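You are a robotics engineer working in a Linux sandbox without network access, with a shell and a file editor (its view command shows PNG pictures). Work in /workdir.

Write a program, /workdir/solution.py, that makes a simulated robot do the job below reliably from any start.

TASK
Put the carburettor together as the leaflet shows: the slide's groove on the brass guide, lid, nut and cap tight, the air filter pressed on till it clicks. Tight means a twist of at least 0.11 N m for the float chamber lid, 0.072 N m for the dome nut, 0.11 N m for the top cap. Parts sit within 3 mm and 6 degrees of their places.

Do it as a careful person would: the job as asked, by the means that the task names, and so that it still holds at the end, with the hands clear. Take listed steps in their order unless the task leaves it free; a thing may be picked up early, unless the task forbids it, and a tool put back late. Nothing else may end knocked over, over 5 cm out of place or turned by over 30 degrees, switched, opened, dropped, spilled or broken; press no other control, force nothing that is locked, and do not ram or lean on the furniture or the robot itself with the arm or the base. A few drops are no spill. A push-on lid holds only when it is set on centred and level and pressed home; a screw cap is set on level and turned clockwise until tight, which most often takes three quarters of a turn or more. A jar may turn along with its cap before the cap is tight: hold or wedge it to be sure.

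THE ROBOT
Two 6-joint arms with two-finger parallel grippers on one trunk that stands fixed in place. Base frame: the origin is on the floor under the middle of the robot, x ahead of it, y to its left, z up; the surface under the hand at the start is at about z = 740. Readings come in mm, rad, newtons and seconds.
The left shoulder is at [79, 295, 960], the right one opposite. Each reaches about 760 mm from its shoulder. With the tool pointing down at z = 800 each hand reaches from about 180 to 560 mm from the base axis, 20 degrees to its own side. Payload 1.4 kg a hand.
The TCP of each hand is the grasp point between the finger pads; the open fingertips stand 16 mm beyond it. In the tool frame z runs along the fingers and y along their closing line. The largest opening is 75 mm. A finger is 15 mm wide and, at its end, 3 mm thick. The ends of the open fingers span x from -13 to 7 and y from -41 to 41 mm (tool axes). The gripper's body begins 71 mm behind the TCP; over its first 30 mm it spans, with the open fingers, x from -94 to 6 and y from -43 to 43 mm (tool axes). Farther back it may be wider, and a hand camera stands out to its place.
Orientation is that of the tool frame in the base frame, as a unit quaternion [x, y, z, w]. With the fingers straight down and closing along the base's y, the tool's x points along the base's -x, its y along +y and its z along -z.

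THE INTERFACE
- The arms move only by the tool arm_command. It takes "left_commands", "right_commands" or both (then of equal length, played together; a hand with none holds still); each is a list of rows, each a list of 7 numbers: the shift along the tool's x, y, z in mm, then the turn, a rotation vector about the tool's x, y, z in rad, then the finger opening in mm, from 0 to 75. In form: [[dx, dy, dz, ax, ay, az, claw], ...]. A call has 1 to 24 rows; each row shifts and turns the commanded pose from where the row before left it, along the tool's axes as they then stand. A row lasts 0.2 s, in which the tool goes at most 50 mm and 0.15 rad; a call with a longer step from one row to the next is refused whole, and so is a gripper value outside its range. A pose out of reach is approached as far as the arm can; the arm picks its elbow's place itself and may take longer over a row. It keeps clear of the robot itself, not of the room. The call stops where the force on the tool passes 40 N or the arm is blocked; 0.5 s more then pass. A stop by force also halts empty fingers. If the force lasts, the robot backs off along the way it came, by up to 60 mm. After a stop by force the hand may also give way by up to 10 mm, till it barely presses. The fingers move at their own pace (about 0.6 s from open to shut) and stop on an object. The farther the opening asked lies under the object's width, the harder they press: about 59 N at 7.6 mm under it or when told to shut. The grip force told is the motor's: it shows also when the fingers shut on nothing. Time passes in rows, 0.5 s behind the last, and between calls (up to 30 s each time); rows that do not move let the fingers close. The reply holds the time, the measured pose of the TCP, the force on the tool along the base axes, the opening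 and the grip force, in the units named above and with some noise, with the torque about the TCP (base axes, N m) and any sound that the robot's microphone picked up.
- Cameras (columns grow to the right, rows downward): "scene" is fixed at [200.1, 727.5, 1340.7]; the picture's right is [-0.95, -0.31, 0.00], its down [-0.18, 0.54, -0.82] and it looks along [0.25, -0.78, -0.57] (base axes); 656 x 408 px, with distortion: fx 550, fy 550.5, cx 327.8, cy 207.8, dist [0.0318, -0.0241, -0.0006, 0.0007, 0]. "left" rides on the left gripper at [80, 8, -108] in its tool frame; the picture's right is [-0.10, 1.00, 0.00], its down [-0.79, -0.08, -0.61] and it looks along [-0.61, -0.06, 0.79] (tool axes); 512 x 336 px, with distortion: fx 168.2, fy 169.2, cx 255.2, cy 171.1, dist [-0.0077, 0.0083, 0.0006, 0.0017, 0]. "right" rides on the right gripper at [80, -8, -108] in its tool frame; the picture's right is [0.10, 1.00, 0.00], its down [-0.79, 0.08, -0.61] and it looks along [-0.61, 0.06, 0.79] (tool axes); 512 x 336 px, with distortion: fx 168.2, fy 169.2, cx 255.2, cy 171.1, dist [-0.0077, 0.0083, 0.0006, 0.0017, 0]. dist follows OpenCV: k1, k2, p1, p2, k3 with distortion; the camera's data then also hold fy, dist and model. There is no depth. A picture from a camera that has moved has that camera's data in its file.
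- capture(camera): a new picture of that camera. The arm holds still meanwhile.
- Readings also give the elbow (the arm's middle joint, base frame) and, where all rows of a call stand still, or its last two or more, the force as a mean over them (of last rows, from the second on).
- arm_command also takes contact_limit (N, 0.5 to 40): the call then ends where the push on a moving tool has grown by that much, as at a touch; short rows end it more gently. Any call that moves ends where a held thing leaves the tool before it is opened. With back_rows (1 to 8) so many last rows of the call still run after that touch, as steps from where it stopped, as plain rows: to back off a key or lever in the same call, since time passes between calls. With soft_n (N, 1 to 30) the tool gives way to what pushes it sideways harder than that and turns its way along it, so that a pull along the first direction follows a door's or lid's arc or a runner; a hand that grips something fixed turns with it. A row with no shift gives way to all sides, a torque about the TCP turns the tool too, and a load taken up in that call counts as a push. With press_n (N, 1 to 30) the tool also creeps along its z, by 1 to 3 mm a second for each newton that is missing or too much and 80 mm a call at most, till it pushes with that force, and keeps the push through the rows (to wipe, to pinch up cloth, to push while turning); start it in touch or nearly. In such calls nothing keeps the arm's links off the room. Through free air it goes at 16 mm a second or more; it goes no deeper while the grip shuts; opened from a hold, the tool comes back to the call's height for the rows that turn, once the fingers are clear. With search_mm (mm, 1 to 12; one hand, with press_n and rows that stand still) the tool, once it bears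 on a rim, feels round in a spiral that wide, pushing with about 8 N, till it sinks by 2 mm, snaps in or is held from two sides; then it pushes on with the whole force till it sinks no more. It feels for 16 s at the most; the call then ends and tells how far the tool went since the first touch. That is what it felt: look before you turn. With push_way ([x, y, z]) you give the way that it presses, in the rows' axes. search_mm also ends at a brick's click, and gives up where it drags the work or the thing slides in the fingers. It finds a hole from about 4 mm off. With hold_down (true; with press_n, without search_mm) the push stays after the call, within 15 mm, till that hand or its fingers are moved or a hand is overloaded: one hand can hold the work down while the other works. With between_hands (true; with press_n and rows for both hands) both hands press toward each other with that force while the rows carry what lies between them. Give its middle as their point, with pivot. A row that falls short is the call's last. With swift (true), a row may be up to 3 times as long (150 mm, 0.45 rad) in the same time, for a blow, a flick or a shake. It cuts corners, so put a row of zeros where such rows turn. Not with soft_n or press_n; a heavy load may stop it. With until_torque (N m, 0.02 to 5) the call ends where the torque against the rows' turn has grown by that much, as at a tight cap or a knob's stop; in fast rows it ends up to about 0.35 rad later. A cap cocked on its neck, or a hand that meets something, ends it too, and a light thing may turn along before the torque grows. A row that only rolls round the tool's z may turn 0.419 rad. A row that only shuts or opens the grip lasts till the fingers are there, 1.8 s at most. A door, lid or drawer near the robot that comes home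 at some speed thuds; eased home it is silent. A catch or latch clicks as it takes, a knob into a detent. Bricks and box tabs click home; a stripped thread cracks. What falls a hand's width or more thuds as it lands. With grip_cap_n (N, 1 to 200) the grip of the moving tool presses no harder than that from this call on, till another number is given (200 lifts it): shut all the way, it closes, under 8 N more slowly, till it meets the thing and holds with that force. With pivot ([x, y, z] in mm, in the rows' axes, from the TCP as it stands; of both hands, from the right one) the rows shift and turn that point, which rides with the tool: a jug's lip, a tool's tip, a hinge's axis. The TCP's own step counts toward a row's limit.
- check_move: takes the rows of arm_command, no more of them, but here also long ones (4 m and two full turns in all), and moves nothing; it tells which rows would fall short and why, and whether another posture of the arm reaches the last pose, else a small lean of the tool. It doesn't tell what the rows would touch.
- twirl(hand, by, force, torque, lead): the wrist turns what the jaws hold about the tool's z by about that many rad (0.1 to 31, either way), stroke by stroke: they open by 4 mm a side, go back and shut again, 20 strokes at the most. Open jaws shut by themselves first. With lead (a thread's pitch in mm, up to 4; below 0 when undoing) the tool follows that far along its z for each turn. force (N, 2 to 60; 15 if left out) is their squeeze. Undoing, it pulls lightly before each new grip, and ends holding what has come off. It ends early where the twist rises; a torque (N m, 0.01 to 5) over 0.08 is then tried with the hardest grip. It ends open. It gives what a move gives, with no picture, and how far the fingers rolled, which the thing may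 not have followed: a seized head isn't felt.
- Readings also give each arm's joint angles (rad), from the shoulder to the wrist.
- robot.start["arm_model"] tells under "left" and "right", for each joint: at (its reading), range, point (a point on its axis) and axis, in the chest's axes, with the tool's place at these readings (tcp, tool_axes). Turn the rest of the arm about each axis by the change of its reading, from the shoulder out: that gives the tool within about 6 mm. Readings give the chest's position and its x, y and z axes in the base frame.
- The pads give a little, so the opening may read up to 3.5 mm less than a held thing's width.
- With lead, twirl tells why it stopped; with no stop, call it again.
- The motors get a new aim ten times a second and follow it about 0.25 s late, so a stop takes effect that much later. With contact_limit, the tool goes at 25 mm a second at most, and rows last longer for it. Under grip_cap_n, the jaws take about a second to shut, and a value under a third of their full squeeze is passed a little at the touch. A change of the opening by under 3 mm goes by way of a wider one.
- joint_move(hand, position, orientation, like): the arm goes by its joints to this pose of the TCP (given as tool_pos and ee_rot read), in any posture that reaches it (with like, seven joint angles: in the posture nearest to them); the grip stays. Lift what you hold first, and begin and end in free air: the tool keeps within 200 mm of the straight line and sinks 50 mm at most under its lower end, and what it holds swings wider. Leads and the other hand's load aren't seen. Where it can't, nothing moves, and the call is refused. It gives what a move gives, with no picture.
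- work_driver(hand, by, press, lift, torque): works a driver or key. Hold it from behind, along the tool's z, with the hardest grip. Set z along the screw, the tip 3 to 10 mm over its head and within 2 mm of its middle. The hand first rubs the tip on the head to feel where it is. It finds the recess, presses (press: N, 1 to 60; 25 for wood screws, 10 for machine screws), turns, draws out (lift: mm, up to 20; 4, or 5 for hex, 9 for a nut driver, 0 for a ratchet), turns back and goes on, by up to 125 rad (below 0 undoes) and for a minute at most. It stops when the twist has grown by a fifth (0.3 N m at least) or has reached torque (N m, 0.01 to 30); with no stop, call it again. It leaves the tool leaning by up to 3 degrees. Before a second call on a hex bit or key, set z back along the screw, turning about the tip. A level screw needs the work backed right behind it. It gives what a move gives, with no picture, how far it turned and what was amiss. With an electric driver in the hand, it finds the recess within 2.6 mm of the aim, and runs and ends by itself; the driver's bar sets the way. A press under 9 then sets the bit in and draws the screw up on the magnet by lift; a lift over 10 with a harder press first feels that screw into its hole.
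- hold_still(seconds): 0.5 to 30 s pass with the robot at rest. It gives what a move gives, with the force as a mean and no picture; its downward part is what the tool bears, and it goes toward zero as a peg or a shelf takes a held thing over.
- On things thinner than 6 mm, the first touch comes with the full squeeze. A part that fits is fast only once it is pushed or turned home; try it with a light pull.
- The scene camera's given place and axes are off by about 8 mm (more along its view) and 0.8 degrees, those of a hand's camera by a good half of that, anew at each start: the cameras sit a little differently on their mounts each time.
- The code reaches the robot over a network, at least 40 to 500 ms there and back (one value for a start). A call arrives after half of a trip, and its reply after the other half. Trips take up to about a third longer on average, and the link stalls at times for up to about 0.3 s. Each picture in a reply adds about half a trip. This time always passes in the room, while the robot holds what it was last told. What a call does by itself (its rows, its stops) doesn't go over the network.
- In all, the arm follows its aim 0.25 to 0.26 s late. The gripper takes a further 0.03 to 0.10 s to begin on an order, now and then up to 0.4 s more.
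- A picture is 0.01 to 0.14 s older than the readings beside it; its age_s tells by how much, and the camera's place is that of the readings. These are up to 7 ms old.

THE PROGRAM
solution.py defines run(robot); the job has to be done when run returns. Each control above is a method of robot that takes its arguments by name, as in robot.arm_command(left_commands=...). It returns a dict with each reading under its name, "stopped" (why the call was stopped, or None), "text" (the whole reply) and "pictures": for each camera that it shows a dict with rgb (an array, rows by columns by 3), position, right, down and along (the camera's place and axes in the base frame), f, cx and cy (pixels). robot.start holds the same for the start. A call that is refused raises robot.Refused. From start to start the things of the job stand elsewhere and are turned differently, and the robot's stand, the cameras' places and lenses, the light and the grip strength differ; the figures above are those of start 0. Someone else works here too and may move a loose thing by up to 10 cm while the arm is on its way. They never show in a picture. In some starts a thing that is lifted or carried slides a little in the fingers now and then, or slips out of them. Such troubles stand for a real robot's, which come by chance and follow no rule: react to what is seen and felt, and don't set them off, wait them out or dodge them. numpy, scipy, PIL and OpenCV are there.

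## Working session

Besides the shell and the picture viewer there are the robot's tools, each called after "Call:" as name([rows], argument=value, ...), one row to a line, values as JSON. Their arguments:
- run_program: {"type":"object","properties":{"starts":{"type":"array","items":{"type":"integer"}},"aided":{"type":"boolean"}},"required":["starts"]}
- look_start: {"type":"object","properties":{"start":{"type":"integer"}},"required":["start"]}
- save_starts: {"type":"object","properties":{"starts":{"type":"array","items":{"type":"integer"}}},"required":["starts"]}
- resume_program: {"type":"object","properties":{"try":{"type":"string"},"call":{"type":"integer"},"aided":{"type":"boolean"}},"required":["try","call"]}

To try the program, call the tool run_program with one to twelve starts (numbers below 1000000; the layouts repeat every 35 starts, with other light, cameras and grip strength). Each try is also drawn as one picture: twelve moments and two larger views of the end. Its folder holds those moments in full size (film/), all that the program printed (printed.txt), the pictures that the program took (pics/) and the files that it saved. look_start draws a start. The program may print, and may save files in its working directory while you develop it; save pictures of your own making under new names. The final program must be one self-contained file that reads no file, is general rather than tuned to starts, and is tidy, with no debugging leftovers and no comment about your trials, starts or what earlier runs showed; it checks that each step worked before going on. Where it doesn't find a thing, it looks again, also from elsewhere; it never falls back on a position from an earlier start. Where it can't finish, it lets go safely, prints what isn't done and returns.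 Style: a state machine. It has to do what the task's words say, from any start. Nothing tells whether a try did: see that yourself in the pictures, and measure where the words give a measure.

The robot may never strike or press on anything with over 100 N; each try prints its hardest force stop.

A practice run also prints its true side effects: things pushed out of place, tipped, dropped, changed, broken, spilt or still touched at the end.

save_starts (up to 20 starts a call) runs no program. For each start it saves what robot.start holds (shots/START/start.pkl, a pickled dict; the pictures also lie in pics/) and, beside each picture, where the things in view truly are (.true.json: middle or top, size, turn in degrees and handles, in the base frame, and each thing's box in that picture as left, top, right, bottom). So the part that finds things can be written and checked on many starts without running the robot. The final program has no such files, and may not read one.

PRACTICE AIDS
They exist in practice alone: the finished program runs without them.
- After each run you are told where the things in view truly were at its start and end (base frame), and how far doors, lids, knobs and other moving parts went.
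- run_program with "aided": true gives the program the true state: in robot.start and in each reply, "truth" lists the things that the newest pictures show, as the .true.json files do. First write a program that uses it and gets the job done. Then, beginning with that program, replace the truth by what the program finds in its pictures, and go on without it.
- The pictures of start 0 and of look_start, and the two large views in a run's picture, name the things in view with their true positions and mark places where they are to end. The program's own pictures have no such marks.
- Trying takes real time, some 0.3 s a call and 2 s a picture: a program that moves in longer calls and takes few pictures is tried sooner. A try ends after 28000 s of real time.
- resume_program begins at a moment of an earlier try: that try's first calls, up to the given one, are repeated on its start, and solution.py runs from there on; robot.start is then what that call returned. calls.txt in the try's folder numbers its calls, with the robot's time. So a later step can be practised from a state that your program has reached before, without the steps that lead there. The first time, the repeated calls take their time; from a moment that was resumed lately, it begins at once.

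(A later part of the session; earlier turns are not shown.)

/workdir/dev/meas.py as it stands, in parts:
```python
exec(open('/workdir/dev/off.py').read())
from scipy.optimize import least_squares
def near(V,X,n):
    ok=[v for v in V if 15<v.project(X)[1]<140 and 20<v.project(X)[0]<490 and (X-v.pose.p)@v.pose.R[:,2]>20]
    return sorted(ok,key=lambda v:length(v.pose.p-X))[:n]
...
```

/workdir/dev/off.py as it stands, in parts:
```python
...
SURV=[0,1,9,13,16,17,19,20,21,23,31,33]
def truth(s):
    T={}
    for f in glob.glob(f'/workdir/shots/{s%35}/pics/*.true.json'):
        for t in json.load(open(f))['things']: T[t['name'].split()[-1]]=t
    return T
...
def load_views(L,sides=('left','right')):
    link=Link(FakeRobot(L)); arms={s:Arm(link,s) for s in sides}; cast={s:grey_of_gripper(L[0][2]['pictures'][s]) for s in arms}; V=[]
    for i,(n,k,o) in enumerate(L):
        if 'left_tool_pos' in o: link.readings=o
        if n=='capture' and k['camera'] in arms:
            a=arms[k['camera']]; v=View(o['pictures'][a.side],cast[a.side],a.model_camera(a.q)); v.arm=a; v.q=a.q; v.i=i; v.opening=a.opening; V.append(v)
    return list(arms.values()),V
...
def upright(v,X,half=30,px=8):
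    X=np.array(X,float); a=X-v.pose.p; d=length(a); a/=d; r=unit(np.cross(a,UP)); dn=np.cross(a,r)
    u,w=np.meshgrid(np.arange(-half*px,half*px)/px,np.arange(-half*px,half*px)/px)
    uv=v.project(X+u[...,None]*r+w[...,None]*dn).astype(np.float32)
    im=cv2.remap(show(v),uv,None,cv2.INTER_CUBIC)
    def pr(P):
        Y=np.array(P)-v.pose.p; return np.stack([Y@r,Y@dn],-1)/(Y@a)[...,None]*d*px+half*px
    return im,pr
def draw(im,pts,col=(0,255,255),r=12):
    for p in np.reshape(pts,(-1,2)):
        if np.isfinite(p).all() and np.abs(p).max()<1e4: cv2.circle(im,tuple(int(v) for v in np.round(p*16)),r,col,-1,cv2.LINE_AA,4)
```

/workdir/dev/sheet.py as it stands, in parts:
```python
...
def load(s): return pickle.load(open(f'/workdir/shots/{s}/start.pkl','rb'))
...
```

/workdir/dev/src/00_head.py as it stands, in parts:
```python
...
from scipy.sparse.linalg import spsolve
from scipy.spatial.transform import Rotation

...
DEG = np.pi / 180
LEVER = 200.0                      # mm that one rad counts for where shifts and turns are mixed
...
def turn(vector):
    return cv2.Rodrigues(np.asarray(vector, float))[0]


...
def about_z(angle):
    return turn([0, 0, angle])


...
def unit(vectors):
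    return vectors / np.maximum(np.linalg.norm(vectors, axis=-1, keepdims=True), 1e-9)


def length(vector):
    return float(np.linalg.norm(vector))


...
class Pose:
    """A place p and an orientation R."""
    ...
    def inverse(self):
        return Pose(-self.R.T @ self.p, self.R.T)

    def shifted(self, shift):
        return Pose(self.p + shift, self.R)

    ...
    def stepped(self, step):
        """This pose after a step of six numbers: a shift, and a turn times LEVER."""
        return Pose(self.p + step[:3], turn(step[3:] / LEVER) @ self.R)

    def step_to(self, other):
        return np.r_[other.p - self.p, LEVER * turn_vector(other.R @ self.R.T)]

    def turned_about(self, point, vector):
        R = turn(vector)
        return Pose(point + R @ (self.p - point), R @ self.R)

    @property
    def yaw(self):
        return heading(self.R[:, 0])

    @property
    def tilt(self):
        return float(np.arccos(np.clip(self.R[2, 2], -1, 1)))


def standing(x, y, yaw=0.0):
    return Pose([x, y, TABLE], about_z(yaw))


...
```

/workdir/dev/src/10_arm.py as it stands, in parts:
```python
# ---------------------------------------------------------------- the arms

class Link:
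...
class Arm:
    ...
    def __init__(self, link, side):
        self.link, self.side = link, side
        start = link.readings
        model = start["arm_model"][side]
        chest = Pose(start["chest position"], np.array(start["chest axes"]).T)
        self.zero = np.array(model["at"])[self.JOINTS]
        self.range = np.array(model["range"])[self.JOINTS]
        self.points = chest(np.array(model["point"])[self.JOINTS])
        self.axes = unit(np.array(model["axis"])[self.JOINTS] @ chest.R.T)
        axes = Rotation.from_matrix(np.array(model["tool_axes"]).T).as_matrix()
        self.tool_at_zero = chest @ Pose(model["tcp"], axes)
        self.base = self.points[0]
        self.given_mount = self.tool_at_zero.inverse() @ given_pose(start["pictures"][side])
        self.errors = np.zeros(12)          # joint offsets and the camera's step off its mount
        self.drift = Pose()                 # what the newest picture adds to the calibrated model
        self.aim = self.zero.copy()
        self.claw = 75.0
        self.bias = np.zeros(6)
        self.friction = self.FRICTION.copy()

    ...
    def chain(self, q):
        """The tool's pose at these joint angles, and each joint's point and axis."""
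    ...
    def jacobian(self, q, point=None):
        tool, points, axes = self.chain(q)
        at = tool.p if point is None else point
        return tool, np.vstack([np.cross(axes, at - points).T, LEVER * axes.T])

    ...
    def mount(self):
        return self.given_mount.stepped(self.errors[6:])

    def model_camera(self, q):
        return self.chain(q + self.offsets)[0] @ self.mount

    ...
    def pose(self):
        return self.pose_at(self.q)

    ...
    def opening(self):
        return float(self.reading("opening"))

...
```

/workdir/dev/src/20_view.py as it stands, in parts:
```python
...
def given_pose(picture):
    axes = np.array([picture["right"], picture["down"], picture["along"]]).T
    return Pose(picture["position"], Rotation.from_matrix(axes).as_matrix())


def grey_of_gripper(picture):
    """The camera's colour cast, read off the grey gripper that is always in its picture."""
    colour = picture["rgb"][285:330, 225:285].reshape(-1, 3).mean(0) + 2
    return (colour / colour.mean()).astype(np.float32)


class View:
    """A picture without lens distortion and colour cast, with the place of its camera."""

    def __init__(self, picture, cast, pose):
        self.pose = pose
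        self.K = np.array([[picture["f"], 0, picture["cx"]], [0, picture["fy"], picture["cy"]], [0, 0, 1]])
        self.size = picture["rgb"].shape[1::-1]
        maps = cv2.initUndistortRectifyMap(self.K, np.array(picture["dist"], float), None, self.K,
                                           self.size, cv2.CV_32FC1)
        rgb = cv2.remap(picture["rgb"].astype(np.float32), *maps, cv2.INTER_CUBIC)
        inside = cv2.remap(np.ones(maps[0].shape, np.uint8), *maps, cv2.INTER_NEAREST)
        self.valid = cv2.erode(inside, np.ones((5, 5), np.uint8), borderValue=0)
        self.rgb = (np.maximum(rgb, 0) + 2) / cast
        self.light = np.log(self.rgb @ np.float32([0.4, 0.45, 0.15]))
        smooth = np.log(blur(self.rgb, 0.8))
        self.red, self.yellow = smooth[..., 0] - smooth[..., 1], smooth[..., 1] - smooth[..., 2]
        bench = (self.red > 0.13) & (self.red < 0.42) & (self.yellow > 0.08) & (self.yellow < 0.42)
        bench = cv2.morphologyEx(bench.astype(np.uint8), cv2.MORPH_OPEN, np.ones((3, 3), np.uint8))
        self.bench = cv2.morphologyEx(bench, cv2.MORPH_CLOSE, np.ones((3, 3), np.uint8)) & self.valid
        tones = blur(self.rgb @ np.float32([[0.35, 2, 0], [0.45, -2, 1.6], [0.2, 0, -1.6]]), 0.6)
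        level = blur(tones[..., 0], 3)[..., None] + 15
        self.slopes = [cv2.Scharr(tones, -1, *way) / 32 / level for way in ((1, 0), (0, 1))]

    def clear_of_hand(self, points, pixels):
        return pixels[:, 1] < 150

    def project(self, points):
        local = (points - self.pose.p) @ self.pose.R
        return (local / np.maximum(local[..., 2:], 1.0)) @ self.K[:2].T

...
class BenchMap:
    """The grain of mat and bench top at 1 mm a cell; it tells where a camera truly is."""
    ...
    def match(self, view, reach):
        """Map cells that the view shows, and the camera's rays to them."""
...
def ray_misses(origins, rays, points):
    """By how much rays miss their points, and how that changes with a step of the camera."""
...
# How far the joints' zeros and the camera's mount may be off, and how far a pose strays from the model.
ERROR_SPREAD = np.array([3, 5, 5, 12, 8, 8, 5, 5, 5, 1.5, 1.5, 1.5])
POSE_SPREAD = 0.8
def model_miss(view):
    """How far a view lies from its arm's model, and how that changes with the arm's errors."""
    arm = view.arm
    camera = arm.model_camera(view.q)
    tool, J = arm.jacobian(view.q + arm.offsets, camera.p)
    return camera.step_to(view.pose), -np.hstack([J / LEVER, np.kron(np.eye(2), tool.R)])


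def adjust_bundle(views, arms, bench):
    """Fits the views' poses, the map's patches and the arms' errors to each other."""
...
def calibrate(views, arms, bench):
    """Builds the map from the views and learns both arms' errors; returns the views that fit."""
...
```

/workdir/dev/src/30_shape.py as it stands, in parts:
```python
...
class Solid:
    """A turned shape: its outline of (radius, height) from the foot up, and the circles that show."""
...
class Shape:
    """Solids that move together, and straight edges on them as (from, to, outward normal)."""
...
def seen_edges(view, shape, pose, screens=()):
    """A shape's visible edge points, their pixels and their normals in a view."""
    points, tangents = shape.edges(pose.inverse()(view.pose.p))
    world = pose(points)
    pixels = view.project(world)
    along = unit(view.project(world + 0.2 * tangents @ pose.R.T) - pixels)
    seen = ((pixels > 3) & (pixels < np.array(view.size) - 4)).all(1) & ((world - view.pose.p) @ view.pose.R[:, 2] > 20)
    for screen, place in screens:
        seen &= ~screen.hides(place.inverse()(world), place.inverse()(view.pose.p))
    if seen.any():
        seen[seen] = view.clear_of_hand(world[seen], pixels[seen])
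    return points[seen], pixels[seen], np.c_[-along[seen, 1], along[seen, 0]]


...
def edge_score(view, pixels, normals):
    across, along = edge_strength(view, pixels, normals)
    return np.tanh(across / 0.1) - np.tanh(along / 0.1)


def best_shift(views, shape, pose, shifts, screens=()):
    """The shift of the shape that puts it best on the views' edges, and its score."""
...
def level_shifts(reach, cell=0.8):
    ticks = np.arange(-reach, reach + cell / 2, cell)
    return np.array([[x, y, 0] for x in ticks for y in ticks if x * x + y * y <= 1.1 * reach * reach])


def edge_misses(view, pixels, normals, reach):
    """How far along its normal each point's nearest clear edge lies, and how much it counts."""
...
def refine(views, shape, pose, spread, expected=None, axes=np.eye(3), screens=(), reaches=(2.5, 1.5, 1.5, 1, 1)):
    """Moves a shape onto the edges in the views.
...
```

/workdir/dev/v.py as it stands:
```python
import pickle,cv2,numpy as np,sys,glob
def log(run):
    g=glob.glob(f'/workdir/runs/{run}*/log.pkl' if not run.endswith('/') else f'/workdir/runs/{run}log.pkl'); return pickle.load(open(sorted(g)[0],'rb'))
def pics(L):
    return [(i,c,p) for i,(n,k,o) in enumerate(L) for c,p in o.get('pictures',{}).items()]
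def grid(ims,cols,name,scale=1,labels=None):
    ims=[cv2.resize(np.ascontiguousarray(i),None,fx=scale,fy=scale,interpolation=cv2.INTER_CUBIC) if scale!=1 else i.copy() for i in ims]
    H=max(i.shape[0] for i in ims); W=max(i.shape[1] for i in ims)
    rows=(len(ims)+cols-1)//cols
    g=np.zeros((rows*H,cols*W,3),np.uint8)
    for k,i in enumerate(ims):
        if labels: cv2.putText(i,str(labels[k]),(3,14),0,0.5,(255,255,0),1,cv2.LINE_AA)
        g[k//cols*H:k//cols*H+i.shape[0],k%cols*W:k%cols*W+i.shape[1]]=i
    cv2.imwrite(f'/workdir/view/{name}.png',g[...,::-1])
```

View /workdir/view/a.png

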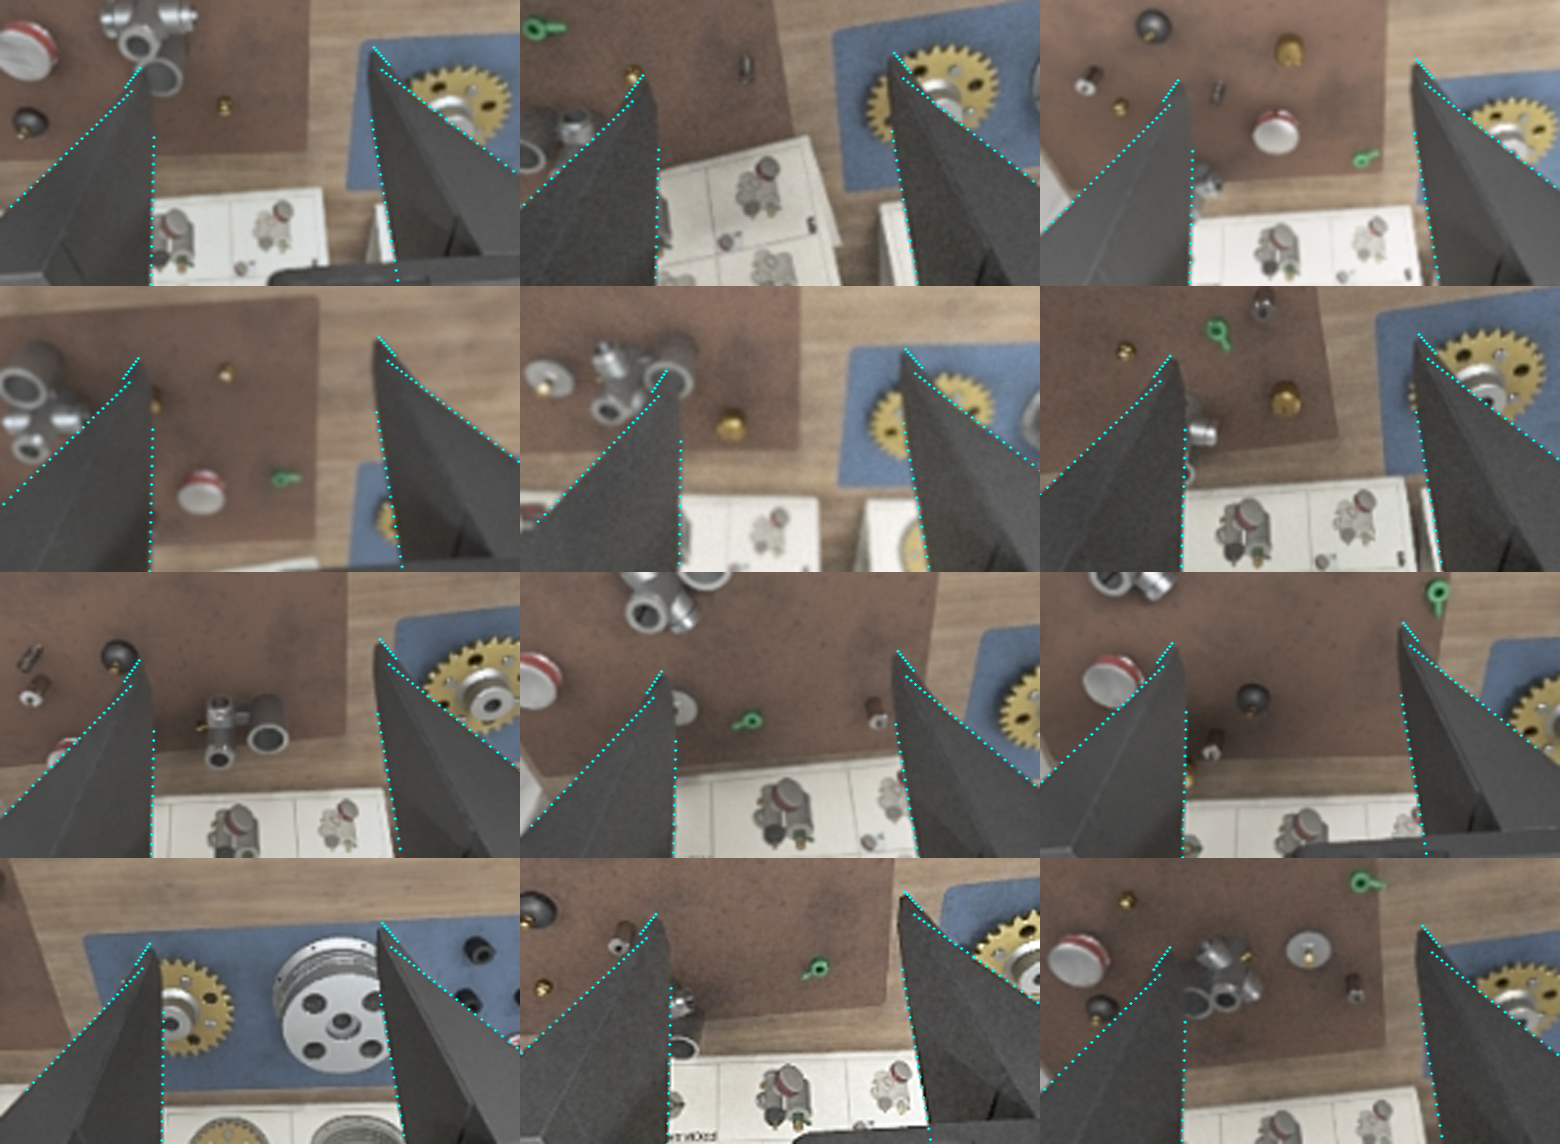

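```bash
cd /workdir && cat > dev/src/40_parts.py <<'E'
# ---------------------------------------------------------------- the parts

ALONG_X, ALONG_Y = turn([0, np.pi / 2, 0]), turn([-np.pi / 2, 0, 0])

# The body's origin is under the tower; x points to the brass screw and -y out of the intake.
CHAMBER = np.array([-46.0, 0.0, 0.0])
CHAMBER_TOP, TOWER_TOP, TUBE_HEIGHT, TUBE_END = 50.0, 76.0, 33.7, 34.0
BODY = Shape([
    Solid([(19.3, 0), (19.7, CHAMBER_TOP)], [(19.7, CHAMBER_TOP), (15.3, CHAMBER_TOP), (19.3, 0)], Pose(CHAMBER)),
    Solid([(16, 0), (16, 5), (13.6, 14), (13.6, TOWER_TOP)], [(13.6, TOWER_TOP), (8.8, TOWER_TOP), (16, 0)]),
    Solid([(11.4, -TUBE_END), (12.4, -33), (12.4, -27), (13.2, -27), (13.2, 25.5), (14.1, 25.5), (14.1, 32),
           (12.1, TUBE_END)],
          [(8.7, -TUBE_END), (11.4, -TUBE_END), (13.2, -27), (14.1, 25.5), (9, TUBE_END), (12.1, TUBE_END)],
          Pose([0, 0, TUBE_HEIGHT], ALONG_Y)),
    Solid([(2, 12), (2, 20), (4.3, 20), (4.3, 24.4)], [(4.3, 24.4)], Pose([0, 0, 28.8], ALONG_X))])

DOME = [(6.3 * np.cos(a), 9.7 + 6.3 * np.sin(a)) for a in np.linspace(0, np.pi / 2, 7)]
SHAPES = {
    "body": BODY,
    "float": Shape([Solid([(11, 0), (13.7, 2.8), (13.7, 22.6), (11, 26), (1, 26), (1, 36)],
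                          [(13.7, 2.8), (13.7, 22.6), (11, 26)])]),
    "lid": Shape([Solid([(15, 0), (15, 5.2), (20.8, 5.2), (20.8, 13.6), (9, 13.6), (9, 14.8), (3.8, 14.8), (3.8, 34)],
                        [(20.8, 5.2), (20.8, 13.6), (3.8, 34)])]),
    "union": Shape([Solid([(8.8, 0), (8.8, 9.9), (8.1, 10.8)], [(8.8, 0), (8.8, 9.9), (3.9, 10.8)]),
                    Solid([(2.7, -23), (2.7, -8)], [(2.7, -23)], Pose([0, 0, 5.8], ALONG_X))]),
    "nut": Shape([Solid([(7.4, 0), (7.4, 9)] + DOME, [(7.4, 0)])]),
    "slide": Shape([Solid([(8.5, 0), (8.5, 30), (2.9, 30), (2.9, 33)], [(8.5, 0), (8.5, 30)])]),
    "spring": Shape([Solid([(6, 0), (6, 30)], [(5.5, 0), (5.5, 30)])]),
    "cap": Shape([Solid([(16.6, 0), (16.6, 9.6), (13.2, 14), (9.2, 18), (3.5, 20), (3.5, 25), (2.2, 25), (2.2, 29)],
                        [(16.6, 0), (16.6, 9.6)])]),
    "filter": Shape([Solid([(17, 0), (17, 9.6), (24.6, 9.6), (24.6, 10.8), (23.7, 10.8), (23.7, 25), (24.6, 25),
                            (24.6, 26), (12, 27.3), (0, 28)], [(24.6, 9.6), (24.6, 25.5)])]),
}
E
cat > dev/t9.py <<'E'
exec(open('/workdir/dev/meas.py').read().split("if __name__")[0])
def tpose(n,t): return standing(*t['centre'][:2],t['yaw']*DEG)@Pose({'body':[21,-4,0],'union':[7,0,0]}.get(n,[0,0,0]))
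for s in [int(a) for a in sys.argv[1:]]:
  for fs in(.99,1,1.01):
    L=log(f'007_start{s}/')
    arms,V=load_views(L); c=pickle.load(open(f'dev/cal{s}.pkl','rb')); b=BenchMap()
    for a,e in zip(arms,c[0]): a.errors=e
    for v in V: v.K[0,0]*=fs; v.K[1,1]*=fs
    V=calibrate(V,arms,b); adjust_bundle(V,arms,b)
    r=[]
    for v in V:
        ce,ra=b.match(v,5); r+=list(np.linalg.norm(ray_misses(v.pose.p,ra@v.pose.R.T,ce)[0],axis=1))
    T=truth(s); est=[];tr=[];dz=[]
    for n in('body','float','lid','union','cap','filter'):
        if n not in T: continue
        P=tpose(n,T[n]); W=near(V,P.p+[0,0,15],8)
        if len(W)<3: continue
        Q,sc=best_shift(W,SHAPES[n],P,level_shifts(16,1.2)); Q,sh=refine(W,SHAPES[n],Q,(20,20,20,0,0,200*(n in('body','union'))))
        if sh>.35: est.append(Q.p[:2]);tr.append(P.p[:2]);dz.append(Q.p[2]-740)
    z=np.array(est)@[1,1j]; w=np.array(tr)@[1,1j]; a=np.vdot(w-w.mean(),z-z.mean())/np.vdot(w-w.mean(),w-w.mean())
    print(s,fs,len(V),'patch %.3f'%np.mean(np.minimum(r,.6)),'model %.2f'%np.sqrt(np.mean([model_miss(v)[0]**2 for v in V])),'scale %.4f rot %.3f'%(abs(a),np.angle(a)),'off',np.round(z.mean()-w.mean(),1),'res %.2f'%np.abs(z-z.mean()-a*(w-w.mean())).mean(),'dz',np.array(dz),'mz',arms[0].errors[8].round(1),arms[1].errors[8].round(1),flush=True)
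E
(python dev/t9.py 0 1 9 > /tmp/o1 2>&1 &  python dev/t9.py 16 21 31 > /tmp/o2 2>&1; wait; cat /tmp/o1 /tmp/o2)
```

```text
0 0.99 12 patch 0.193 model 0.58 scale 1.0119 rot -0.032 off (4.9-9.3j) res 0.20 dz [-0.01  0.97  0.58 -0.52] mz -8.9 -5.1
0 1 12 patch 0.166 model 0.60 scale 1.0057 rot -0.031 off (3.8-8.5j) res 0.34 dz [-0.04  0.6   0.42 -0.6 ] mz -9.5 -5.9
0 1.01 12 patch 0.170 model 0.69 scale 0.9992 rot -0.030 off (2.4-7.7j) res 0.46 dz [-0.17  0.27  0.25 -0.61] mz -10.1 -6.5
1 0.99 12 patch 0.207 model 0.69 scale 1.0214 rot 0.017 off (15.1+6.4j) res 0.51 dz [-0.02  0.93  0.84  0.24] mz -6.8 3.2
1 1 12 patch 0.197 model 0.66 scale 1.0116 rot 0.013 off (14.7+5.7j) res 0.71 dz [ 0.83 -0.05  0.68  0.63  0.28] mz -7.5 2.0
1 1.01 12 patch 0.198 model 0.67 scale 1.0063 rot 0.012 off (13.2+5.1j) res 0.71 dz [ 0.35 -0.14  0.47  0.47  0.3 ] mz -8.1 1.2
9 0.99 12 patch 0.197 model 0.48 scale 1.0115 rot 0.008 off (4+3.1j) res 0.37 dz [ 0.15 -0.16  0.65  0.37 -0.68] mz -4.4 2.5
9 1 12 patch 0.177 model 0.53 scale 1.0063 rot 0.008 off (2.9+3.6j) res 0.44 dz [ 0.08 -0.07  0.23  0.24 -0.9 ] mz -4.6 2.4
9 1.01 12 patch 0.184 model 0.66 scale 0.9995 rot 0.008 off (1.4+4.3j) res 0.56 dz [-0.17  0.02 -0.19  0.19 -1.08] mz -4.8 2.1
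16 0.99 12 patch 0.198 model 0.53 scale 1.0058 rot 0.004 off (-13.2-3.6j) res 0.24 dz [-0.05 -0.17  0.67] mz 2.8 1.7
16 1 12 patch 0.185 model 0.59 scale 1.0032 rot 0.001 off (-13.6-3.7j) res 0.21 dz [ 0.07 -0.26  0.43] mz 2.6 1.1
16 1.01 12 patch 0.193 model 0.71 scale 1.0006 rot -0.000 off (-13.9-3.8j) res 0.19 dz [ 0.15 -0.52  0.05] mz 2.4 0.9
21 0.99 12 patch 0.193 model 0.72 scale 1.0125 rot 0.002 off (-4.2-0.4j) res 0.73 dz [0.86 0.05 0.39 0.29] mz 0.4 -10.6
21 1 12 patch 0.169 model 0.70 scale 1.0063 rot 0.003 off (-5.6-0.3j) res 0.59 dz [ 0.27 -0.05  0.22  0.17] mz -0.5 -11.9
21 1.01 12 patch 0.171 model 0.70 scale 1.0005 rot 0.003 off (-6.8-0.2j) res 0.49 dz [-0.34 -0.2   0.09  0.08] mz -1.4 -13.0
31 0.99 12 patch 0.215 model 0.57 scale 1.0123 rot 0.008 off (-2.2+0.8j) res 0.23 dz [ 0.53  0.43  0.9  -0.62] mz -4.0 -3.1
31 1 12 patch 0.210 model 0.60 scale 1.0074 rot 0.010 off (-3.7+1.1j) res 0.23 dz [ 0.14  0.19  0.86 -0.79] mz -4.5 -3.5
31 1.01 12 patch 0.213 model 0.68 scale 1.0028 rot 0.011 off (-4.9+1.3j) res 0.38 dz [-0.27  0.01  0.85 -0.78] mz -4.9 -4.1
```

```bash
cd /workdir && python - <<'E'
s=open('dev/src/00_head.py').read()
s=s.replace("from scipy.spatial.transform","from scipy.spatial import ConvexHull\nfrom scipy.spatial.transform")
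open('dev/src/00_head.py','w').write(s)
s=open('dev/src/10_arm.py').read()
s=s.replace('''# ---------------------------------------------------------------- the arms
''','''# ---------------------------------------------------------------- the hand's shape

class Block:
    """A convex piece of the hand."""

    def __init__(self, corners):
        self.corners = np.array(corners, float)
        hull = ConvexHull(self.corners)
        self.planes = np.unique(hull.equations.round(6), axis=0)
        ends = self.corners[hull.simplices]
        self.skin = np.unique(np.linspace(ends, np.roll(ends, 1, 1), 7).reshape(-1, 3).round(3), axis=0)

    def heights(self, points):
        return points @ self.planes[:, :3].T + self.planes[:, 3]

    def distance(self, points):
        return self.heights(points).max(-1)

    def hides(self, points, eye, margin):
        start, end = self.heights(points) - margin, self.heights(eye) - margin
        crossing = start / np.where(np.abs(start - end) < 1e-9, 1e-9, start - end)
        enter = np.where(start > 0, np.where(end < 0, crossing, 2), 0).max(1)
        return enter < np.where((end > 0) & (start <= 0), crossing, 1).min(1)


def box(xs, ys, zs):
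    return Block([(x, y, z) for x in xs for y in ys for z in zs])


# A finger in slices of (z, its far edge's x, its thickness), from the pad's face outward.
FINGER_SLICES = [(16, -4, 3), (3, -15, 5), (-57, -71, 26)]
FINGERS = {side: [Block([(x, side * y, z) for z, far, thick in pair for x in (7, far) for y in (0, thick)])
                  for pair in zip(FINGER_SLICES, FINGER_SLICES[1:])] for side in (-1, 1)}
PALM = [box((-94, 7), (-45, 45), (-101, -57)), box((-78, -10), (-34, 34), (-200, -101))]
CAMERA = Block([(x, y, z) for x, z in ((0, -110), (0, -150), (72, -92), (98, -108), (112, -135), (80, -155))
                for y in (-30, 30)])


def hand_blocks(opening):
    """The blocks of fingers and palm, each with its shift in the tool frame."""
    fingers = [(block, np.array([0, side * opening / 2, 0])) for side in FINGERS for block in FINGERS[side]]
    return fingers + [(block, np.zeros(3)) for block in PALM]


class Hand:
    """A hand at one place and opening."""

    def __init__(self, pose, opening):
        self.pose, self.blocks = pose, hand_blocks(opening)
        self.to_tool = pose.inverse()

    def hides(self, points, eye, margin=1.2):
        points, eye = self.to_tool(points), self.to_tool(eye)
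        return np.any([block.hides(points - at, eye - at, margin) for block, at in self.blocks], 0)

    def clearance(self, points):
        points = self.to_tool(points)
        return min(block.distance(points - at).min() for block, at in self.blocks + [(CAMERA, 0)])

    def skin(self):
        return self.pose(np.vstack([block.skin + at for block, at in self.blocks + [(CAMERA, 0)]]))


# ---------------------------------------------------------------- the arms
''')
s=s.replace("self.given_mount = self.tool_at_zero.inverse() @ given_pose(start[\"pictures\"][side])","self.seen_mount = self.tool_at_zero.inverse() @ given_pose(start[\"pictures\"][side])").replace("self.given_mount.stepped","self.seen_mount.stepped")
s=s.replace("        self.errors = np.zeros(12) ","        self.cast = grey_of_gripper(start[\"pictures\"][side])\n        self.errors = np.zeros(12) ")
open('dev/src/10_arm.py','w').write(s)
s=open('dev/src/20_view.py').read()
s=s.replace('''    def __init__(self, picture, cast, pose):
        self.pose = pose
''','''    def __init__(self, picture, arm):
        self.arm, self.q, self.opening = arm, arm.q, arm.opening
        self.pose = arm.pose @ arm.mount
''').replace("(np.maximum(rgb, 0) + 2) / cast","(np.maximum(rgb, 0) + 2) / arm.cast")
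s=s.replace('''    def clear_of_hand(self, points, pixels):
        return pixels[:, 1] < 150
''','''    @property
    def tool(self):
        return self.pose @ self.arm.mount.inverse()

    def shows(self, points):
        """Which points lie inside the picture and not behind the hand."""
        pixels = self.project(points)
        inside = ((pixels > 3) & (pixels < np.array(self.size) - 4)).all(1)
        ahead = (points - self.pose.p) @ self.pose.R[:, 2] > 20
        return inside & ahead & ~Hand(self.tool, self.opening).hides(points, self.pose.p)
''')
s=s.replace('''    def project(self, points):
        local = (points - self.pose.p) @ self.pose.R
''','''    def project(self, points, camera=None):
        camera = camera or self.pose
        local = (points - camera.p) @ camera.R
''')
s=s.replace("ERROR_SPREAD = np.array([3, 5, 5, 12, 8, 8, 5, 5, 5, 1.5, 1.5, 1.5])","ERROR_SPREAD = np.array([3, 5, 5, 12, 8, 8, 0.3, 0.3, 0.3, 0.7, 0.7, 0.7])")
open('dev/src/20_view.py','w').write(s)
s=open('dev/src/30_shape.py').read()
s=s.replace('''    seen = ((pixels > 3) & (pixels < np.array(view.size) - 4)).all(1) & ((world - view.pose.p) @ view.pose.R[:, 2] > 20)
''','''    seen = view.shows(world)
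''').replace('''    if seen.any():
        seen[seen] = view.clear_of_hand(world[seen], pixels[seen])
''','')
s+='''# The edges of a finger that its camera sees against the bench, and how far a camera may be off its mount.
FINGER_EDGES = [((7, 2.5, 14), (7, 4.5, 3), 7), ((7.3, 2.6, -1), (6.7, 20.6, -44), 24),
                ((-12, -0.2, 5.8), (-50, 2.5, -35.7), 20)]
MOUNT_SPREAD = np.array([4, 4, 5, 1, 1, 1])


def finger_edges(view, mount):
    """Points on the fingers' edges in the tool frame, their pixels and their normals."""
    lines = [(np.linspace(*edge) + [0, view.opening / 2, 0]) * [1, side, 1]
             for edge in FINGER_EDGES for side in (-1, 1)]
    along = np.vstack([unit(np.gradient(view.project(line, mount), axis=0)) for line in lines])
    points = np.vstack(lines)
    return points, view.project(points, mount), np.c_[-along[:, 1], along[:, 0]]


def fit_mount(views, given):
    """Where the camera truly sits on its hand, from the fingers in its pictures."""
    shifts = np.mgrid[-10:11, -9:10, -14:15].reshape(3, -1).T.astype(float)
    score = -0.02 * (shifts ** 2).sum(1)
    for view in views[:4]:
        points, _, normals = finger_edges(view, given)
        score += edge_score(view, view.project(points - shifts[:, None], given), normals).sum(1)
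    mount = given.shifted(shifts[score.argmax()])
    for reach in (2, 2, 1.5, 1, 1):
        rows, misses = [np.diag(1 / MOUNT_SPREAD)], [-given.step_to(mount) / MOUNT_SPREAD]
        for view in views:
            points, pixels, normals = finger_edges(view, mount)
            miss, worth = edge_misses(view, pixels, normals, reach)
            weight = np.sqrt(worth / (1 + (miss / (0.3 * reach)) ** 2) / len(views)) / 0.5
            slope = [((view.project(points, mount.stepped(0.01 * way)) - pixels) * normals).sum(1) / 0.01
                     for way in np.eye(6)]
            rows.append((slope * weight).T)
            misses.append(miss * weight)
        mount = mount.stepped(np.linalg.lstsq(np.vstack(rows), np.concatenate(misses), rcond=None)[0])
    return mount


'''
open('dev/src/30_shape.py','w').write(s)
s=open('dev/off.py').read()
s=s.replace("v=View(o['pictures'][a.side],cast[a.side],a.model_camera(a.q)); v.arm=a; v.q=a.q; v.i=i; v.opening=a.opening; V.append(v)","v=View(o['pictures'][a.side],a); v.i=i; V.append(v)")
s+='''def tpose(n,t): return standing(*t['centre'][:2],t['yaw']*DEG)@Pose({'body':[21,-4,0],'union':[7,0,0]}.get(n,[0,0,0]))
def near(V,X,n):
    ok=[v for v in V if v.shows(np.array([X],float))[0]]
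    return sorted(ok,key=lambda v:length(v.pose.p-X))[:n]
def overlay(v,things,X,half=30,px=6):
    im,pr=upright(v,X,half,px)
    for shape,pose in things: draw(im,pr(pose(seen_edges(v,shape,pose)[0])))
    return im
'''
open('dev/off.py','w').write(s)
E
cat > dev/t9.py <<'E'
exec(open('/workdir/dev/off.py').read())
for s in [int(a) for a in sys.argv[1:]]:
    L=log(f'007_start{s}/')
    arms,V=load_views(L); b=BenchMap()
    for a in arms: a.seen_mount=fit_mount([v for v in V if v.arm is a],a.seen_mount)
    V=calibrate(V,arms,b); adjust_bundle(V,arms,b)
    r=[]
    for v in V:
        ce,ra=b.match(v,5); r+=list(np.linalg.norm(ray_misses(v.pose.p,ra@v.pose.R.T,ce)[0],axis=1))
    T=truth(s); est=[];tr=[];dz=[]
    for n in('body','float','lid','union','cap','filter'):
        if n not in T: continue
        P=tpose(n,T[n]); W=near(V,P.p+[0,0,15],8)
        if len(W)<3: continue
        Q,sc=best_shift(W,SHAPES[n],P,level_shifts(20,1.2)); Q,sh=refine(W,SHAPES[n],Q,(20,20,20,0,0,200*(n in('body','union'))))
        if sh>.35: est.append(Q.p[:2]);tr.append(P.p[:2]);dz.append(Q.p[2]-740)
    z=np.array(est)@[1,1j]; w=np.array(tr)@[1,1j]; a=np.vdot(w-w.mean(),z-z.mean())/np.vdot(w-w.mean(),w-w.mean())
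    print(s,len(V),'patch %.3f'%np.mean(np.minimum(r,.6)),'model %.2f'%np.sqrt(np.mean([model_miss(v)[0]**2 for v in V])),'scale %.4f rot %.3f'%(abs(a),np.angle(a)),'off',np.round(z.mean()-w.mean(),1),'res %.2f'%np.abs(z-z.mean()-a*(w-w.mean())).mean(),'dz',np.array(dz),'m',arms[0].errors[6:].round(1),arms[1].errors[6:].round(1),flush=True)
    pickle.dump(([(a.errors,a.seen_mount) for a in arms],{v.i:v.pose for v in V}),open(f'dev/cal{s}.pkl','wb'))
E
(python dev/t9.py 0 1 9 13 17 19 > /tmp/o1 2>&1 &  python dev/t9.py 16 20 21 23 31 33 > /tmp/o2 2>&1; wait; cat /tmp/o1 /tmp/o2)
```

```text
0 12 patch 0.168 model 0.71 scale 1.0081 rot -0.033 off (5.5-7.8j) res 0.48 dz [ 0.54 -0.14  0.45  0.65  0.49 -0.69] m [ 0.2 -0.1 -0.2  0.5 -0.2  0.3] [ 0.2  0.1 -0.2 -0.6 -0.4 -0.3]
1 12 patch 0.200 model 0.71 scale 1.0102 rot 0.014 off (14.9+5.1j) res 0.56 dz [ 0.51 -0.08  0.37  0.57  0.4   0.15] m [ 0.3 -0.1 -0.1  0.3  0.   0.3] [ 0.1  0.1 -0.1 -0.1  0.2 -0.6]
9 12 patch 0.176 model 0.65 scale 1.0078 rot 0.009 off (3+3.5j) res 0.39 dz [ 0.34 -0.29  0.01  0.38  0.36 -0.8 ] m [ 0.3 -0.1 -0.2  0.8 -0.4  0.4] [ 0.1  0.1 -0.1 -0.4 -0.3 -0.4]
13 12 patch 0.176 model 0.74 scale 1.0094 rot 0.041 off (5.8+12.8j) res 0.41 dz [ 0.51  0.12  0.47  0.67  0.31 -0.71] m [ 0.2 -0.1 -0.1  0.1  0.1  0.4] [ 0.1  0.1 -0.1 -0.4  0.1 -0.4]
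17 12 patch 0.191 model 0.68 scale 1.0101 rot -0.006 off (10.2-3.6j) res 0.38 dz [ 0.26 -0.36  0.05  0.35 -0.08 -0.45] m [ 0.1 -0.  -0.1  0.6  0.   0. ] [ 0.2  0.1 -0.2 -0.2  0.6 -0.5]
19 12 patch 0.175 model 0.67 scale 1.0083 rot 0.021 off (-6+3.4j) res 0.42 dz [ 0.25  0.07  0.1   0.57  0.29 -0.17] m [ 0.2 -0.  -0.1  1.2  0.5  0.1] [ 0.2  0.1 -0.1 -0.8  0.1 -0.3]
16 12 patch 0.185 model 0.72 scale 1.0114 rot -0.001 off (-12.9-3.7j) res 0.34 dz [ 0.81 -0.16  0.25  0.66  0.39 -0.41] m [ 0.2 -0.1 -0.2  0.3  0.1  0.3] [ 0.1  0.2 -0.1 -0.5  0.5 -0.6]
20 12 patch 0.176 model 0.74 scale 1.0108 rot 0.002 off (-6.6+2j) res 0.35 dz [ 0.25  0.09  0.38  0.12  0.08 -0.16] m [ 0.2 -0.1 -0.2  0.1 -0.3  0.5] [ 0.1  0.2 -0.2 -0.8  0.3 -0.4]
21 12 patch 0.168 model 0.78 scale 1.0059 rot 0.003 off (-5.8-0.6j) res 0.56 dz [ 0.3  -0.06  0.27  0.22  0.59 -0.26] m [ 0.3 -0.1 -0.1  0.9  0.6  0.5] [ 0.   0.1 -0.1 -0.8  0.8 -0.3]
23 12 patch 0.179 model 0.63 scale 1.0093 rot 0.006 off (4.2+4.3j) res 0.28 dz [ 0.57 -0.24 -0.06  0.65  0.41 -0.37] m [ 0.2 -0.1 -0.1  0.4 -0.2  0.4] [ 0.3  0.1 -0.2 -0.5 -0.3 -0.4]
31 12 patch 0.210 model 0.72 scale 1.0078 rot 0.009 off (-4+1.9j) res 0.21 dz [ 0.43  0.25  0.09  0.83  0.65 -0.64] m [ 0.2 -0.1 -0.1  0.7 -0.5  0.2] [ 0.3  0.1 -0.2 -0.5 -0.7 -0.4]
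33 12 patch 0.195 model 0.71 scale 1.0076 rot 0.005 off (0.8+2.5j) res 0.31 dz [ 0.45  0.57  0.32  0.25  0.09 -0.56] m [ 0.2 -0.1 -0.1  0.9  0.1  0.5] [ 0.2  0.1 -0.1 -0.8 -0.1 -0.3]
```

```bash
cd /workdir && cat > dev/flex.py <<'E'
exec(open('/workdir/dev/off.py').read())
from scipy.optimize import least_squares
import os
if not os.path.exists('/tmp/flex.pkl'):
  D=[]
  for s in SURV:
    L=log(f'007_start{s}/'); arms,V=load_views(L); c=pickle.load(open(f'dev/cal{s}.pkl','rb'))
    for a,(e,m) in zip(arms,c[0]): a.errors=e; a.seen_mount=m
    for v in V: v.pose=c[1][v.i]
    T=truth(s); est=[];tr=[]
    for n in('body','float','lid','union','cap','filter'):
        if n not in T: continue
        P=tpose(n,T[n]); W=near(V,P.p+[0,0,15],8)
        if len(W)<3: continue
        Q,sc=best_shift(W,SHAPES[n],P,level_shifts(20,1.2)); Q,sh=refine(W,SHAPES[n],Q,(20,20,20,0,0,200*(n in('body','union'))))
        if sh>.35: est.append(Q.p[:2]);tr.append(P.p[:2])
    z=np.array(est)@[1,1j]; w=np.array(tr)@[1,1j]; a_=np.vdot(w-w.mean(),z-z.mean())/np.vdot(w-w.mean(),w-w.mean())
    for a in arms:
        obs=[]
        for v in V:
            if v.arm is a:
                u=(v.pose.p[0]+1j*v.pose.p[1]-z.mean())/a_+w.mean()
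                obs.append((v.q,Pose([u.real,u.imag,740+(v.pose.p[2]-740)/abs(a_)],about_z(-np.angle(a_))@v.pose.R),np.sign(L[v.i-1][2]['aim']-v.q)))
        a.link=None; D.append((a,obs))
  pickle.dump(D,open('/tmp/flex.pkl','wb'))
D=pickle.load(open('/tmp/flex.pkl','rb'))
def basis(a,q,way):
    tool,P,A=a.chain(q); g=np.array([0,0,-1.]); com=tool([-35,0,-100])
    tq=lambda j,c:A[j]@np.cross(c-P[j],g)/100
    return np.array([[0,0,0],[tq(1,P[2]),tq(1,P[3]),tq(1,com)],[0,tq(2,P[3]),tq(2,com)],[0,0,tq(3,com)],[0,0,tq(4,com)],[0,0,tq(5,com)]])
rows=[]
for k,(a,obs) in enumerate(D):
    for q,P,way in obs:
        cam=a.chain(q+a.offsets)[0]@a.seen_mount; tool,J=a.jacobian(q+a.offsets,cam.p); B=basis(a,q,way); sg=np.sign(a.base[1])
        G={'flex':np.stack([J[:,j]*B[j,i]/1000 for j,i in((1,0),(1,1),(1,2),(2,1),(2,2),(3,2),(4,2),(5,2))],1),'lash':J*way/1000,'mount':np.kron(np.eye(2),tool.R)*[1,sg,1,sg,1,sg],'gain':J*q/1000,'z':np.eye(6)[:,2:3],
           'flex1':np.stack([J[:,1]*(B[1]@[1.5,1.2,1])+J[:,2]*(B[2]@[1.5,1.2,1]),(J[:,3:]*B[3:,2]).sum(1)],1)/1000}
        rows.append((k,cam.step_to(P)+J@a.offsets,J/LEVER,G,tool.R))
for use in[[],['mount'],['flex'],['flex1'],['lash'],['gain'],['z'],['flex1','lash'],['flex1','lash','mount'],['flex','lash','mount','z'],['flex','lash','mount','gain']]:
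    n=sum(rows[0][3][u].shape[1] for u in use); N=len(D)*9+12*3; A=[];y=[]
    for k,m,J,G,R in rows:
        r=np.zeros((6,N+n)); r[:,9*k:9*k+6]=J; r[3:,9*k+6:9*k+9]=R
        if use: r[:,N:]=np.hstack([G[u] for u in use])
        A.append(r);y.append(m)
    A=np.vstack(A);y=np.concatenate(y); pr=np.r_[np.tile([.03]*6+[.6]*3,len(D)),np.ones(36),np.full(n,.02)]
    x=np.linalg.lstsq(np.vstack([A,np.diag(pr)]),np.r_[y,np.zeros(N+n)],rcond=None)[0]; r=(y-A@x).reshape(-1,6)
    o=x[:9*len(D)].reshape(-1,9)[:,:6]*5
    print(use,'rms',r.std(0),'%.3f'%r.std(),x[N:],'\n     offs mean',o.mean(0).round(0),'sd',o.std(0).round(0))
E
time python dev/flex.py
```

```text
[] rms [1.12 1.9  0.79 0.77 0.6  0.9 ] 1.104 [] 
     offs mean [-3. -6. 11. -6.  6. 17.] sd [15. 29. 41. 50. 18. 34.]
['mount'] rms [0.8  1.77 0.85 0.78 0.57 0.9 ] 1.022 [-0.77 -1.25 -4.61  0.66  0.38 -1.79] 
     offs mean [ -2.  -1.  21. -24.   6.   5.] sd [15. 28. 40. 49. 18. 35.]
['flex'] rms [0.77 1.81 0.64 0.73 0.4  0.78] 0.965 [ 34.06 -30.48  -3.54 -20.63  15.19  -2.14  54.78 -11.45] 
     offs mean [-3. 76. 22. -8.  3. 16.] sd [15. 29. 41. 50. 18. 34.]
['flex1'] rms [0.88 1.85 0.8  0.82 0.46 0.87] 1.046 [-0.2  12.22] 
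     offs mean [-3. -3. 12. -9.  5. 16.] sd [15. 29. 41. 50. 18. 34.]
['lash'] rms [0.72 1.75 0.67 0.75 0.42 0.5 ] 0.917 [-3.28 -2.39 -0.29 -1.92 -2.68  0.49] 
     offs mean [-2. -4. 11. -7.  5. 16.] sd [15. 29. 41. 50. 18. 34.]
['gain'] rms [0.75 1.85 0.81 0.71 0.43 0.61] 0.979 [-10.67  -4.76   0.9  -17.58 -27.15   1.11] 
     offs mean [ 3. -2.  8. 10. 46. 15.] sd [15. 29. 41. 50. 18. 34.]
['z'] rms [0.95 1.9  0.81 0.76 0.61 0.9 ] 1.079 [-10.64] 
     offs mean [ -4. -18. -14.  31.   7.  19.] sd [15. 29. 41. 50. 18. 34.]
['flex1', 'lash'] rms [0.56 1.73 0.63 0.7  0.44 0.51] 0.880 [ 0.38  8.55 -3.15 -2.19  0.43 -1.16 -2.22  0.4 ] 
     offs mean [-2. -8.  9. -9.  4. 15.] sd [15. 29. 41. 50. 18. 34.]
['flex1', 'lash', 'mount'] rms [0.51 1.72 0.61 0.69 0.38 0.54] 0.867 [ 0.27  6.16 -2.79 -2.24  0.52 -1.31 -1.97  0.52 -0.41 -1.28 -1.98  0.27 -0.04 -1.99] 
     offs mean [ -2.  -5.  14. -16.   5.   4.] sd [15. 29. 41. 50. 18. 34.]
['flex', 'lash', 'mount', 'z'] rms [0.5  1.7  0.59 0.66 0.37 0.54] 0.851 [  7.44  -2.42  -1.66 -10.43   9.17  -3.19  35.22 -11.59  -2.69  -1.28   1.07  -1.    -0.24   0.49  -0.24  -1.65  -0.91   0.36   0.27  -2.07  -9.18] 
     offs mean [ -2. -11.  -5.  21.   5.   3.] sd [15. 29. 41. 50. 18. 34.]
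['flex', 'lash', 'mount', 'gain'] rms [0.51 1.7  0.58 0.63 0.36 0.46] 0.839 [-15.07  -4.33  -0.52   8.11   5.02 -10.09 -35.28  -7.42  -2.42  -2.29   0.54  -1.94   0.19   0.97  -0.81  -1.34  -0.53   0.22  -1.02  -1.95  -2.45  40.5   -0.93 -19.9
 -48.2    0.09] 
     offs mean [ -0.  14. -17.  11.  80.   5.] sd [15. 29. 41. 50. 18. 35.]
real	0m15.349s
user	0m15.772s
sys	0m0.609s
```

```bash
cd /workdir && python - <<'E'
s=open('dev/flex.py').read()
s=s.replace("N=len(D)*9+12*3","N=len(D)*9+24*3").replace("r[3:,9*k+6:9*k+9]=R","r[3:,9*k+6:9*k+9]=R; r[:3,216+3*k:216+3*k+3]=np.eye(3)").replace("np.ones(36)","np.full(72,.1)")
s=s.replace("o.std(0).round(0))","o.std(0).round(0)); b=x[216:288].reshape(12,6); print('     base',b.mean(0),b.std(0),(b[:,:3]-b[:,3:]).std(0))")
open('dev/flex.py','w').write(s)
E
python dev/flex.py
```

```text
[] rms [0.92 0.89 0.59 0.5  0.54 0.87] 0.748 [] 
     offs mean [ -5. -15.   2.  12.   6.  17.] sd [ 5.  5.  8. 37. 18. 38.]
     base [ 2.27 -0.86 -5.86 -1.68  0.76 -5.16] [9.07 2.41 1.13 8.97 1.34 1.41] [10.27  2.61  0.93]
['mount'] rms [0.46 0.46 0.63 0.56 0.51 0.87] 0.606 [-1.09 -0.6  -5.19  0.9   0.2  -0.69] 
     offs mean [ -7. -16.  36. -22.   6.   7.] sd [ 5.  5.  7. 36. 18. 38.]
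     base [ 3.79 -3.51 -3.27 -0.12  3.5  -2.42] [9.01 2.4  1.11 8.89 1.38 1.42] [10.25  2.64  0.97]
['flex'] rms [0.43 0.7  0.35 0.44 0.28 0.74] 0.520 [ 38.38 -28.27  -6.32 -31.23  19.98  -7.19  60.65 -11.15] 
     offs mean [-8. 59. 51. -9.  3. 11.] sd [ 5.  5.  7. 38. 18. 38.]
     base [ 3.49 -3.51 -1.73 -0.53  3.43 -0.63] [9.09 2.44 1.11 9.   1.38 1.51] [10.32  2.66  0.97]
['flex1'] rms [0.7  0.8  0.62 0.6  0.38 0.85] 0.683 [ 0.13 11.06] 
     offs mean [ -4. -15.  13.  -3.   4.  17.] sd [ 5.  5.  8. 37. 18. 38.]
     base [ 3.11 -0.88 -2.76 -0.84  0.82 -1.94] [9.06 2.4  1.1  8.93 1.34 1.41] [10.24  2.61  0.88]
['lash'] rms [0.47 0.29 0.41 0.47 0.3  0.44] 0.407 [-3.72 -1.95  0.25 -1.66 -3.14  0.28] 
     offs mean [ -3.   2. -10.   8.   4.  16.] sd [ 5.  5.  8. 37. 18. 38.]
     base [-0.28  1.19 -3.02 -4.35 -1.36 -2.68] [9.23 2.54 1.44 9.16 1.34 1.5 ] [10.28  2.73  1.37]
['gain'] rms [0.54 0.82 0.5  0.34 0.25 0.49] 0.524 [-21.89   5.66  16.25 -19.3  -29.93   1.82] 
     offs mean [  5.   5. -48.  31.  49.  12.] sd [ 5.  5.  8. 37. 18. 38.]
     base [-2.52  0.84 -3.55 -6.5  -1.04 -2.61] [9.1  2.43 1.11 9.   1.3  1.49] [10.27  2.57  0.97]
['z'] rms [0.85 0.91 0.63 0.48 0.55 0.87] 0.741 [-9.98] 
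     offs mean [ -4. -19.  -9.  28.   6.  19.] sd [ 5.  5.  8. 37. 18. 38.]
     base [ 2.31 -0.37 -0.42 -1.6   0.29  0.38] [9.06 2.4  1.08 8.96 1.33 1.37] [10.26  2.6   0.91]
['flex1', 'lash'] rms [0.31 0.25 0.37 0.39 0.28 0.44] 0.350 [ 0.21  7.72 -3.54 -1.97  0.58 -1.07 -2.66  0.21] 
     offs mean [-2. -1. -4. -0.  4. 15.] sd [ 5.  5.  8. 37. 18. 38.]
     base [ 0.2   1.   -1.42 -3.74 -1.12 -0.98] [9.21 2.52 1.43 9.11 1.34 1.49] [10.26  2.71  1.4 ]
['flex1', 'lash', 'mount'] rms [0.23 0.28 0.35 0.4  0.23 0.45] 0.335 [ 0.18  5.64 -3.07 -1.94  0.73 -1.05 -2.76  0.12 -0.24 -0.97 -1.63  0.34 -0.1  -1.27] 
     offs mean [-4. -2.  6. -8.  4.  6.] sd [ 5.  5.  8. 37. 18. 38.]
     base [ 0.64 -0.26 -1.25 -3.2   0.15 -0.85] [9.17 2.52 1.48 9.1  1.34 1.53] [10.26  2.73  1.49]
['flex', 'lash', 'mount', 'z'] rms [0.21 0.26 0.31 0.33 0.22 0.46] 0.312 [ 10.    -6.6   -1.32 -17.2    8.3   -1.33  26.57  -9.87  -2.93  -1.1    0.76  -0.91  -1.54   0.17  -0.23  -1.11  -0.85   0.34   0.09  -1.34  -5.78] 
     offs mean [-4.  6. 18. 10.  4.  5.] sd [ 5.  5.  8. 37. 18. 38.]
     base [ 1.13 -0.48 -0.38 -2.74  0.41  0.36] [9.19 2.49 1.1  9.05 1.35 1.46] [10.3   2.69  1.08]
['flex', 'lash', 'mount', 'gain'] rms [0.23 0.25 0.3  0.27 0.22 0.37] 0.277 [-11.77  -5.38   0.68  -5.88   4.05  -7.82 -24.22  -6.76  -2.29  -1.68   0.14  -1.25  -1.37  -0.14  -0.99  -0.6   -1.24   0.1   -0.95  -0.96  -7.72  39.47   9.34 -20.33
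 -35.62   1.87] 
     offs mean [-1. 13. -5. 14. 59.  6.] sd [ 5.  5.  8. 37. 18. 38.]
     base [ 0.01 -0.65 -1.13 -4.05  0.59 -0.59] [9.14 2.48 1.29 9.04 1.35 1.45] [10.27  2.67  1.24]
```

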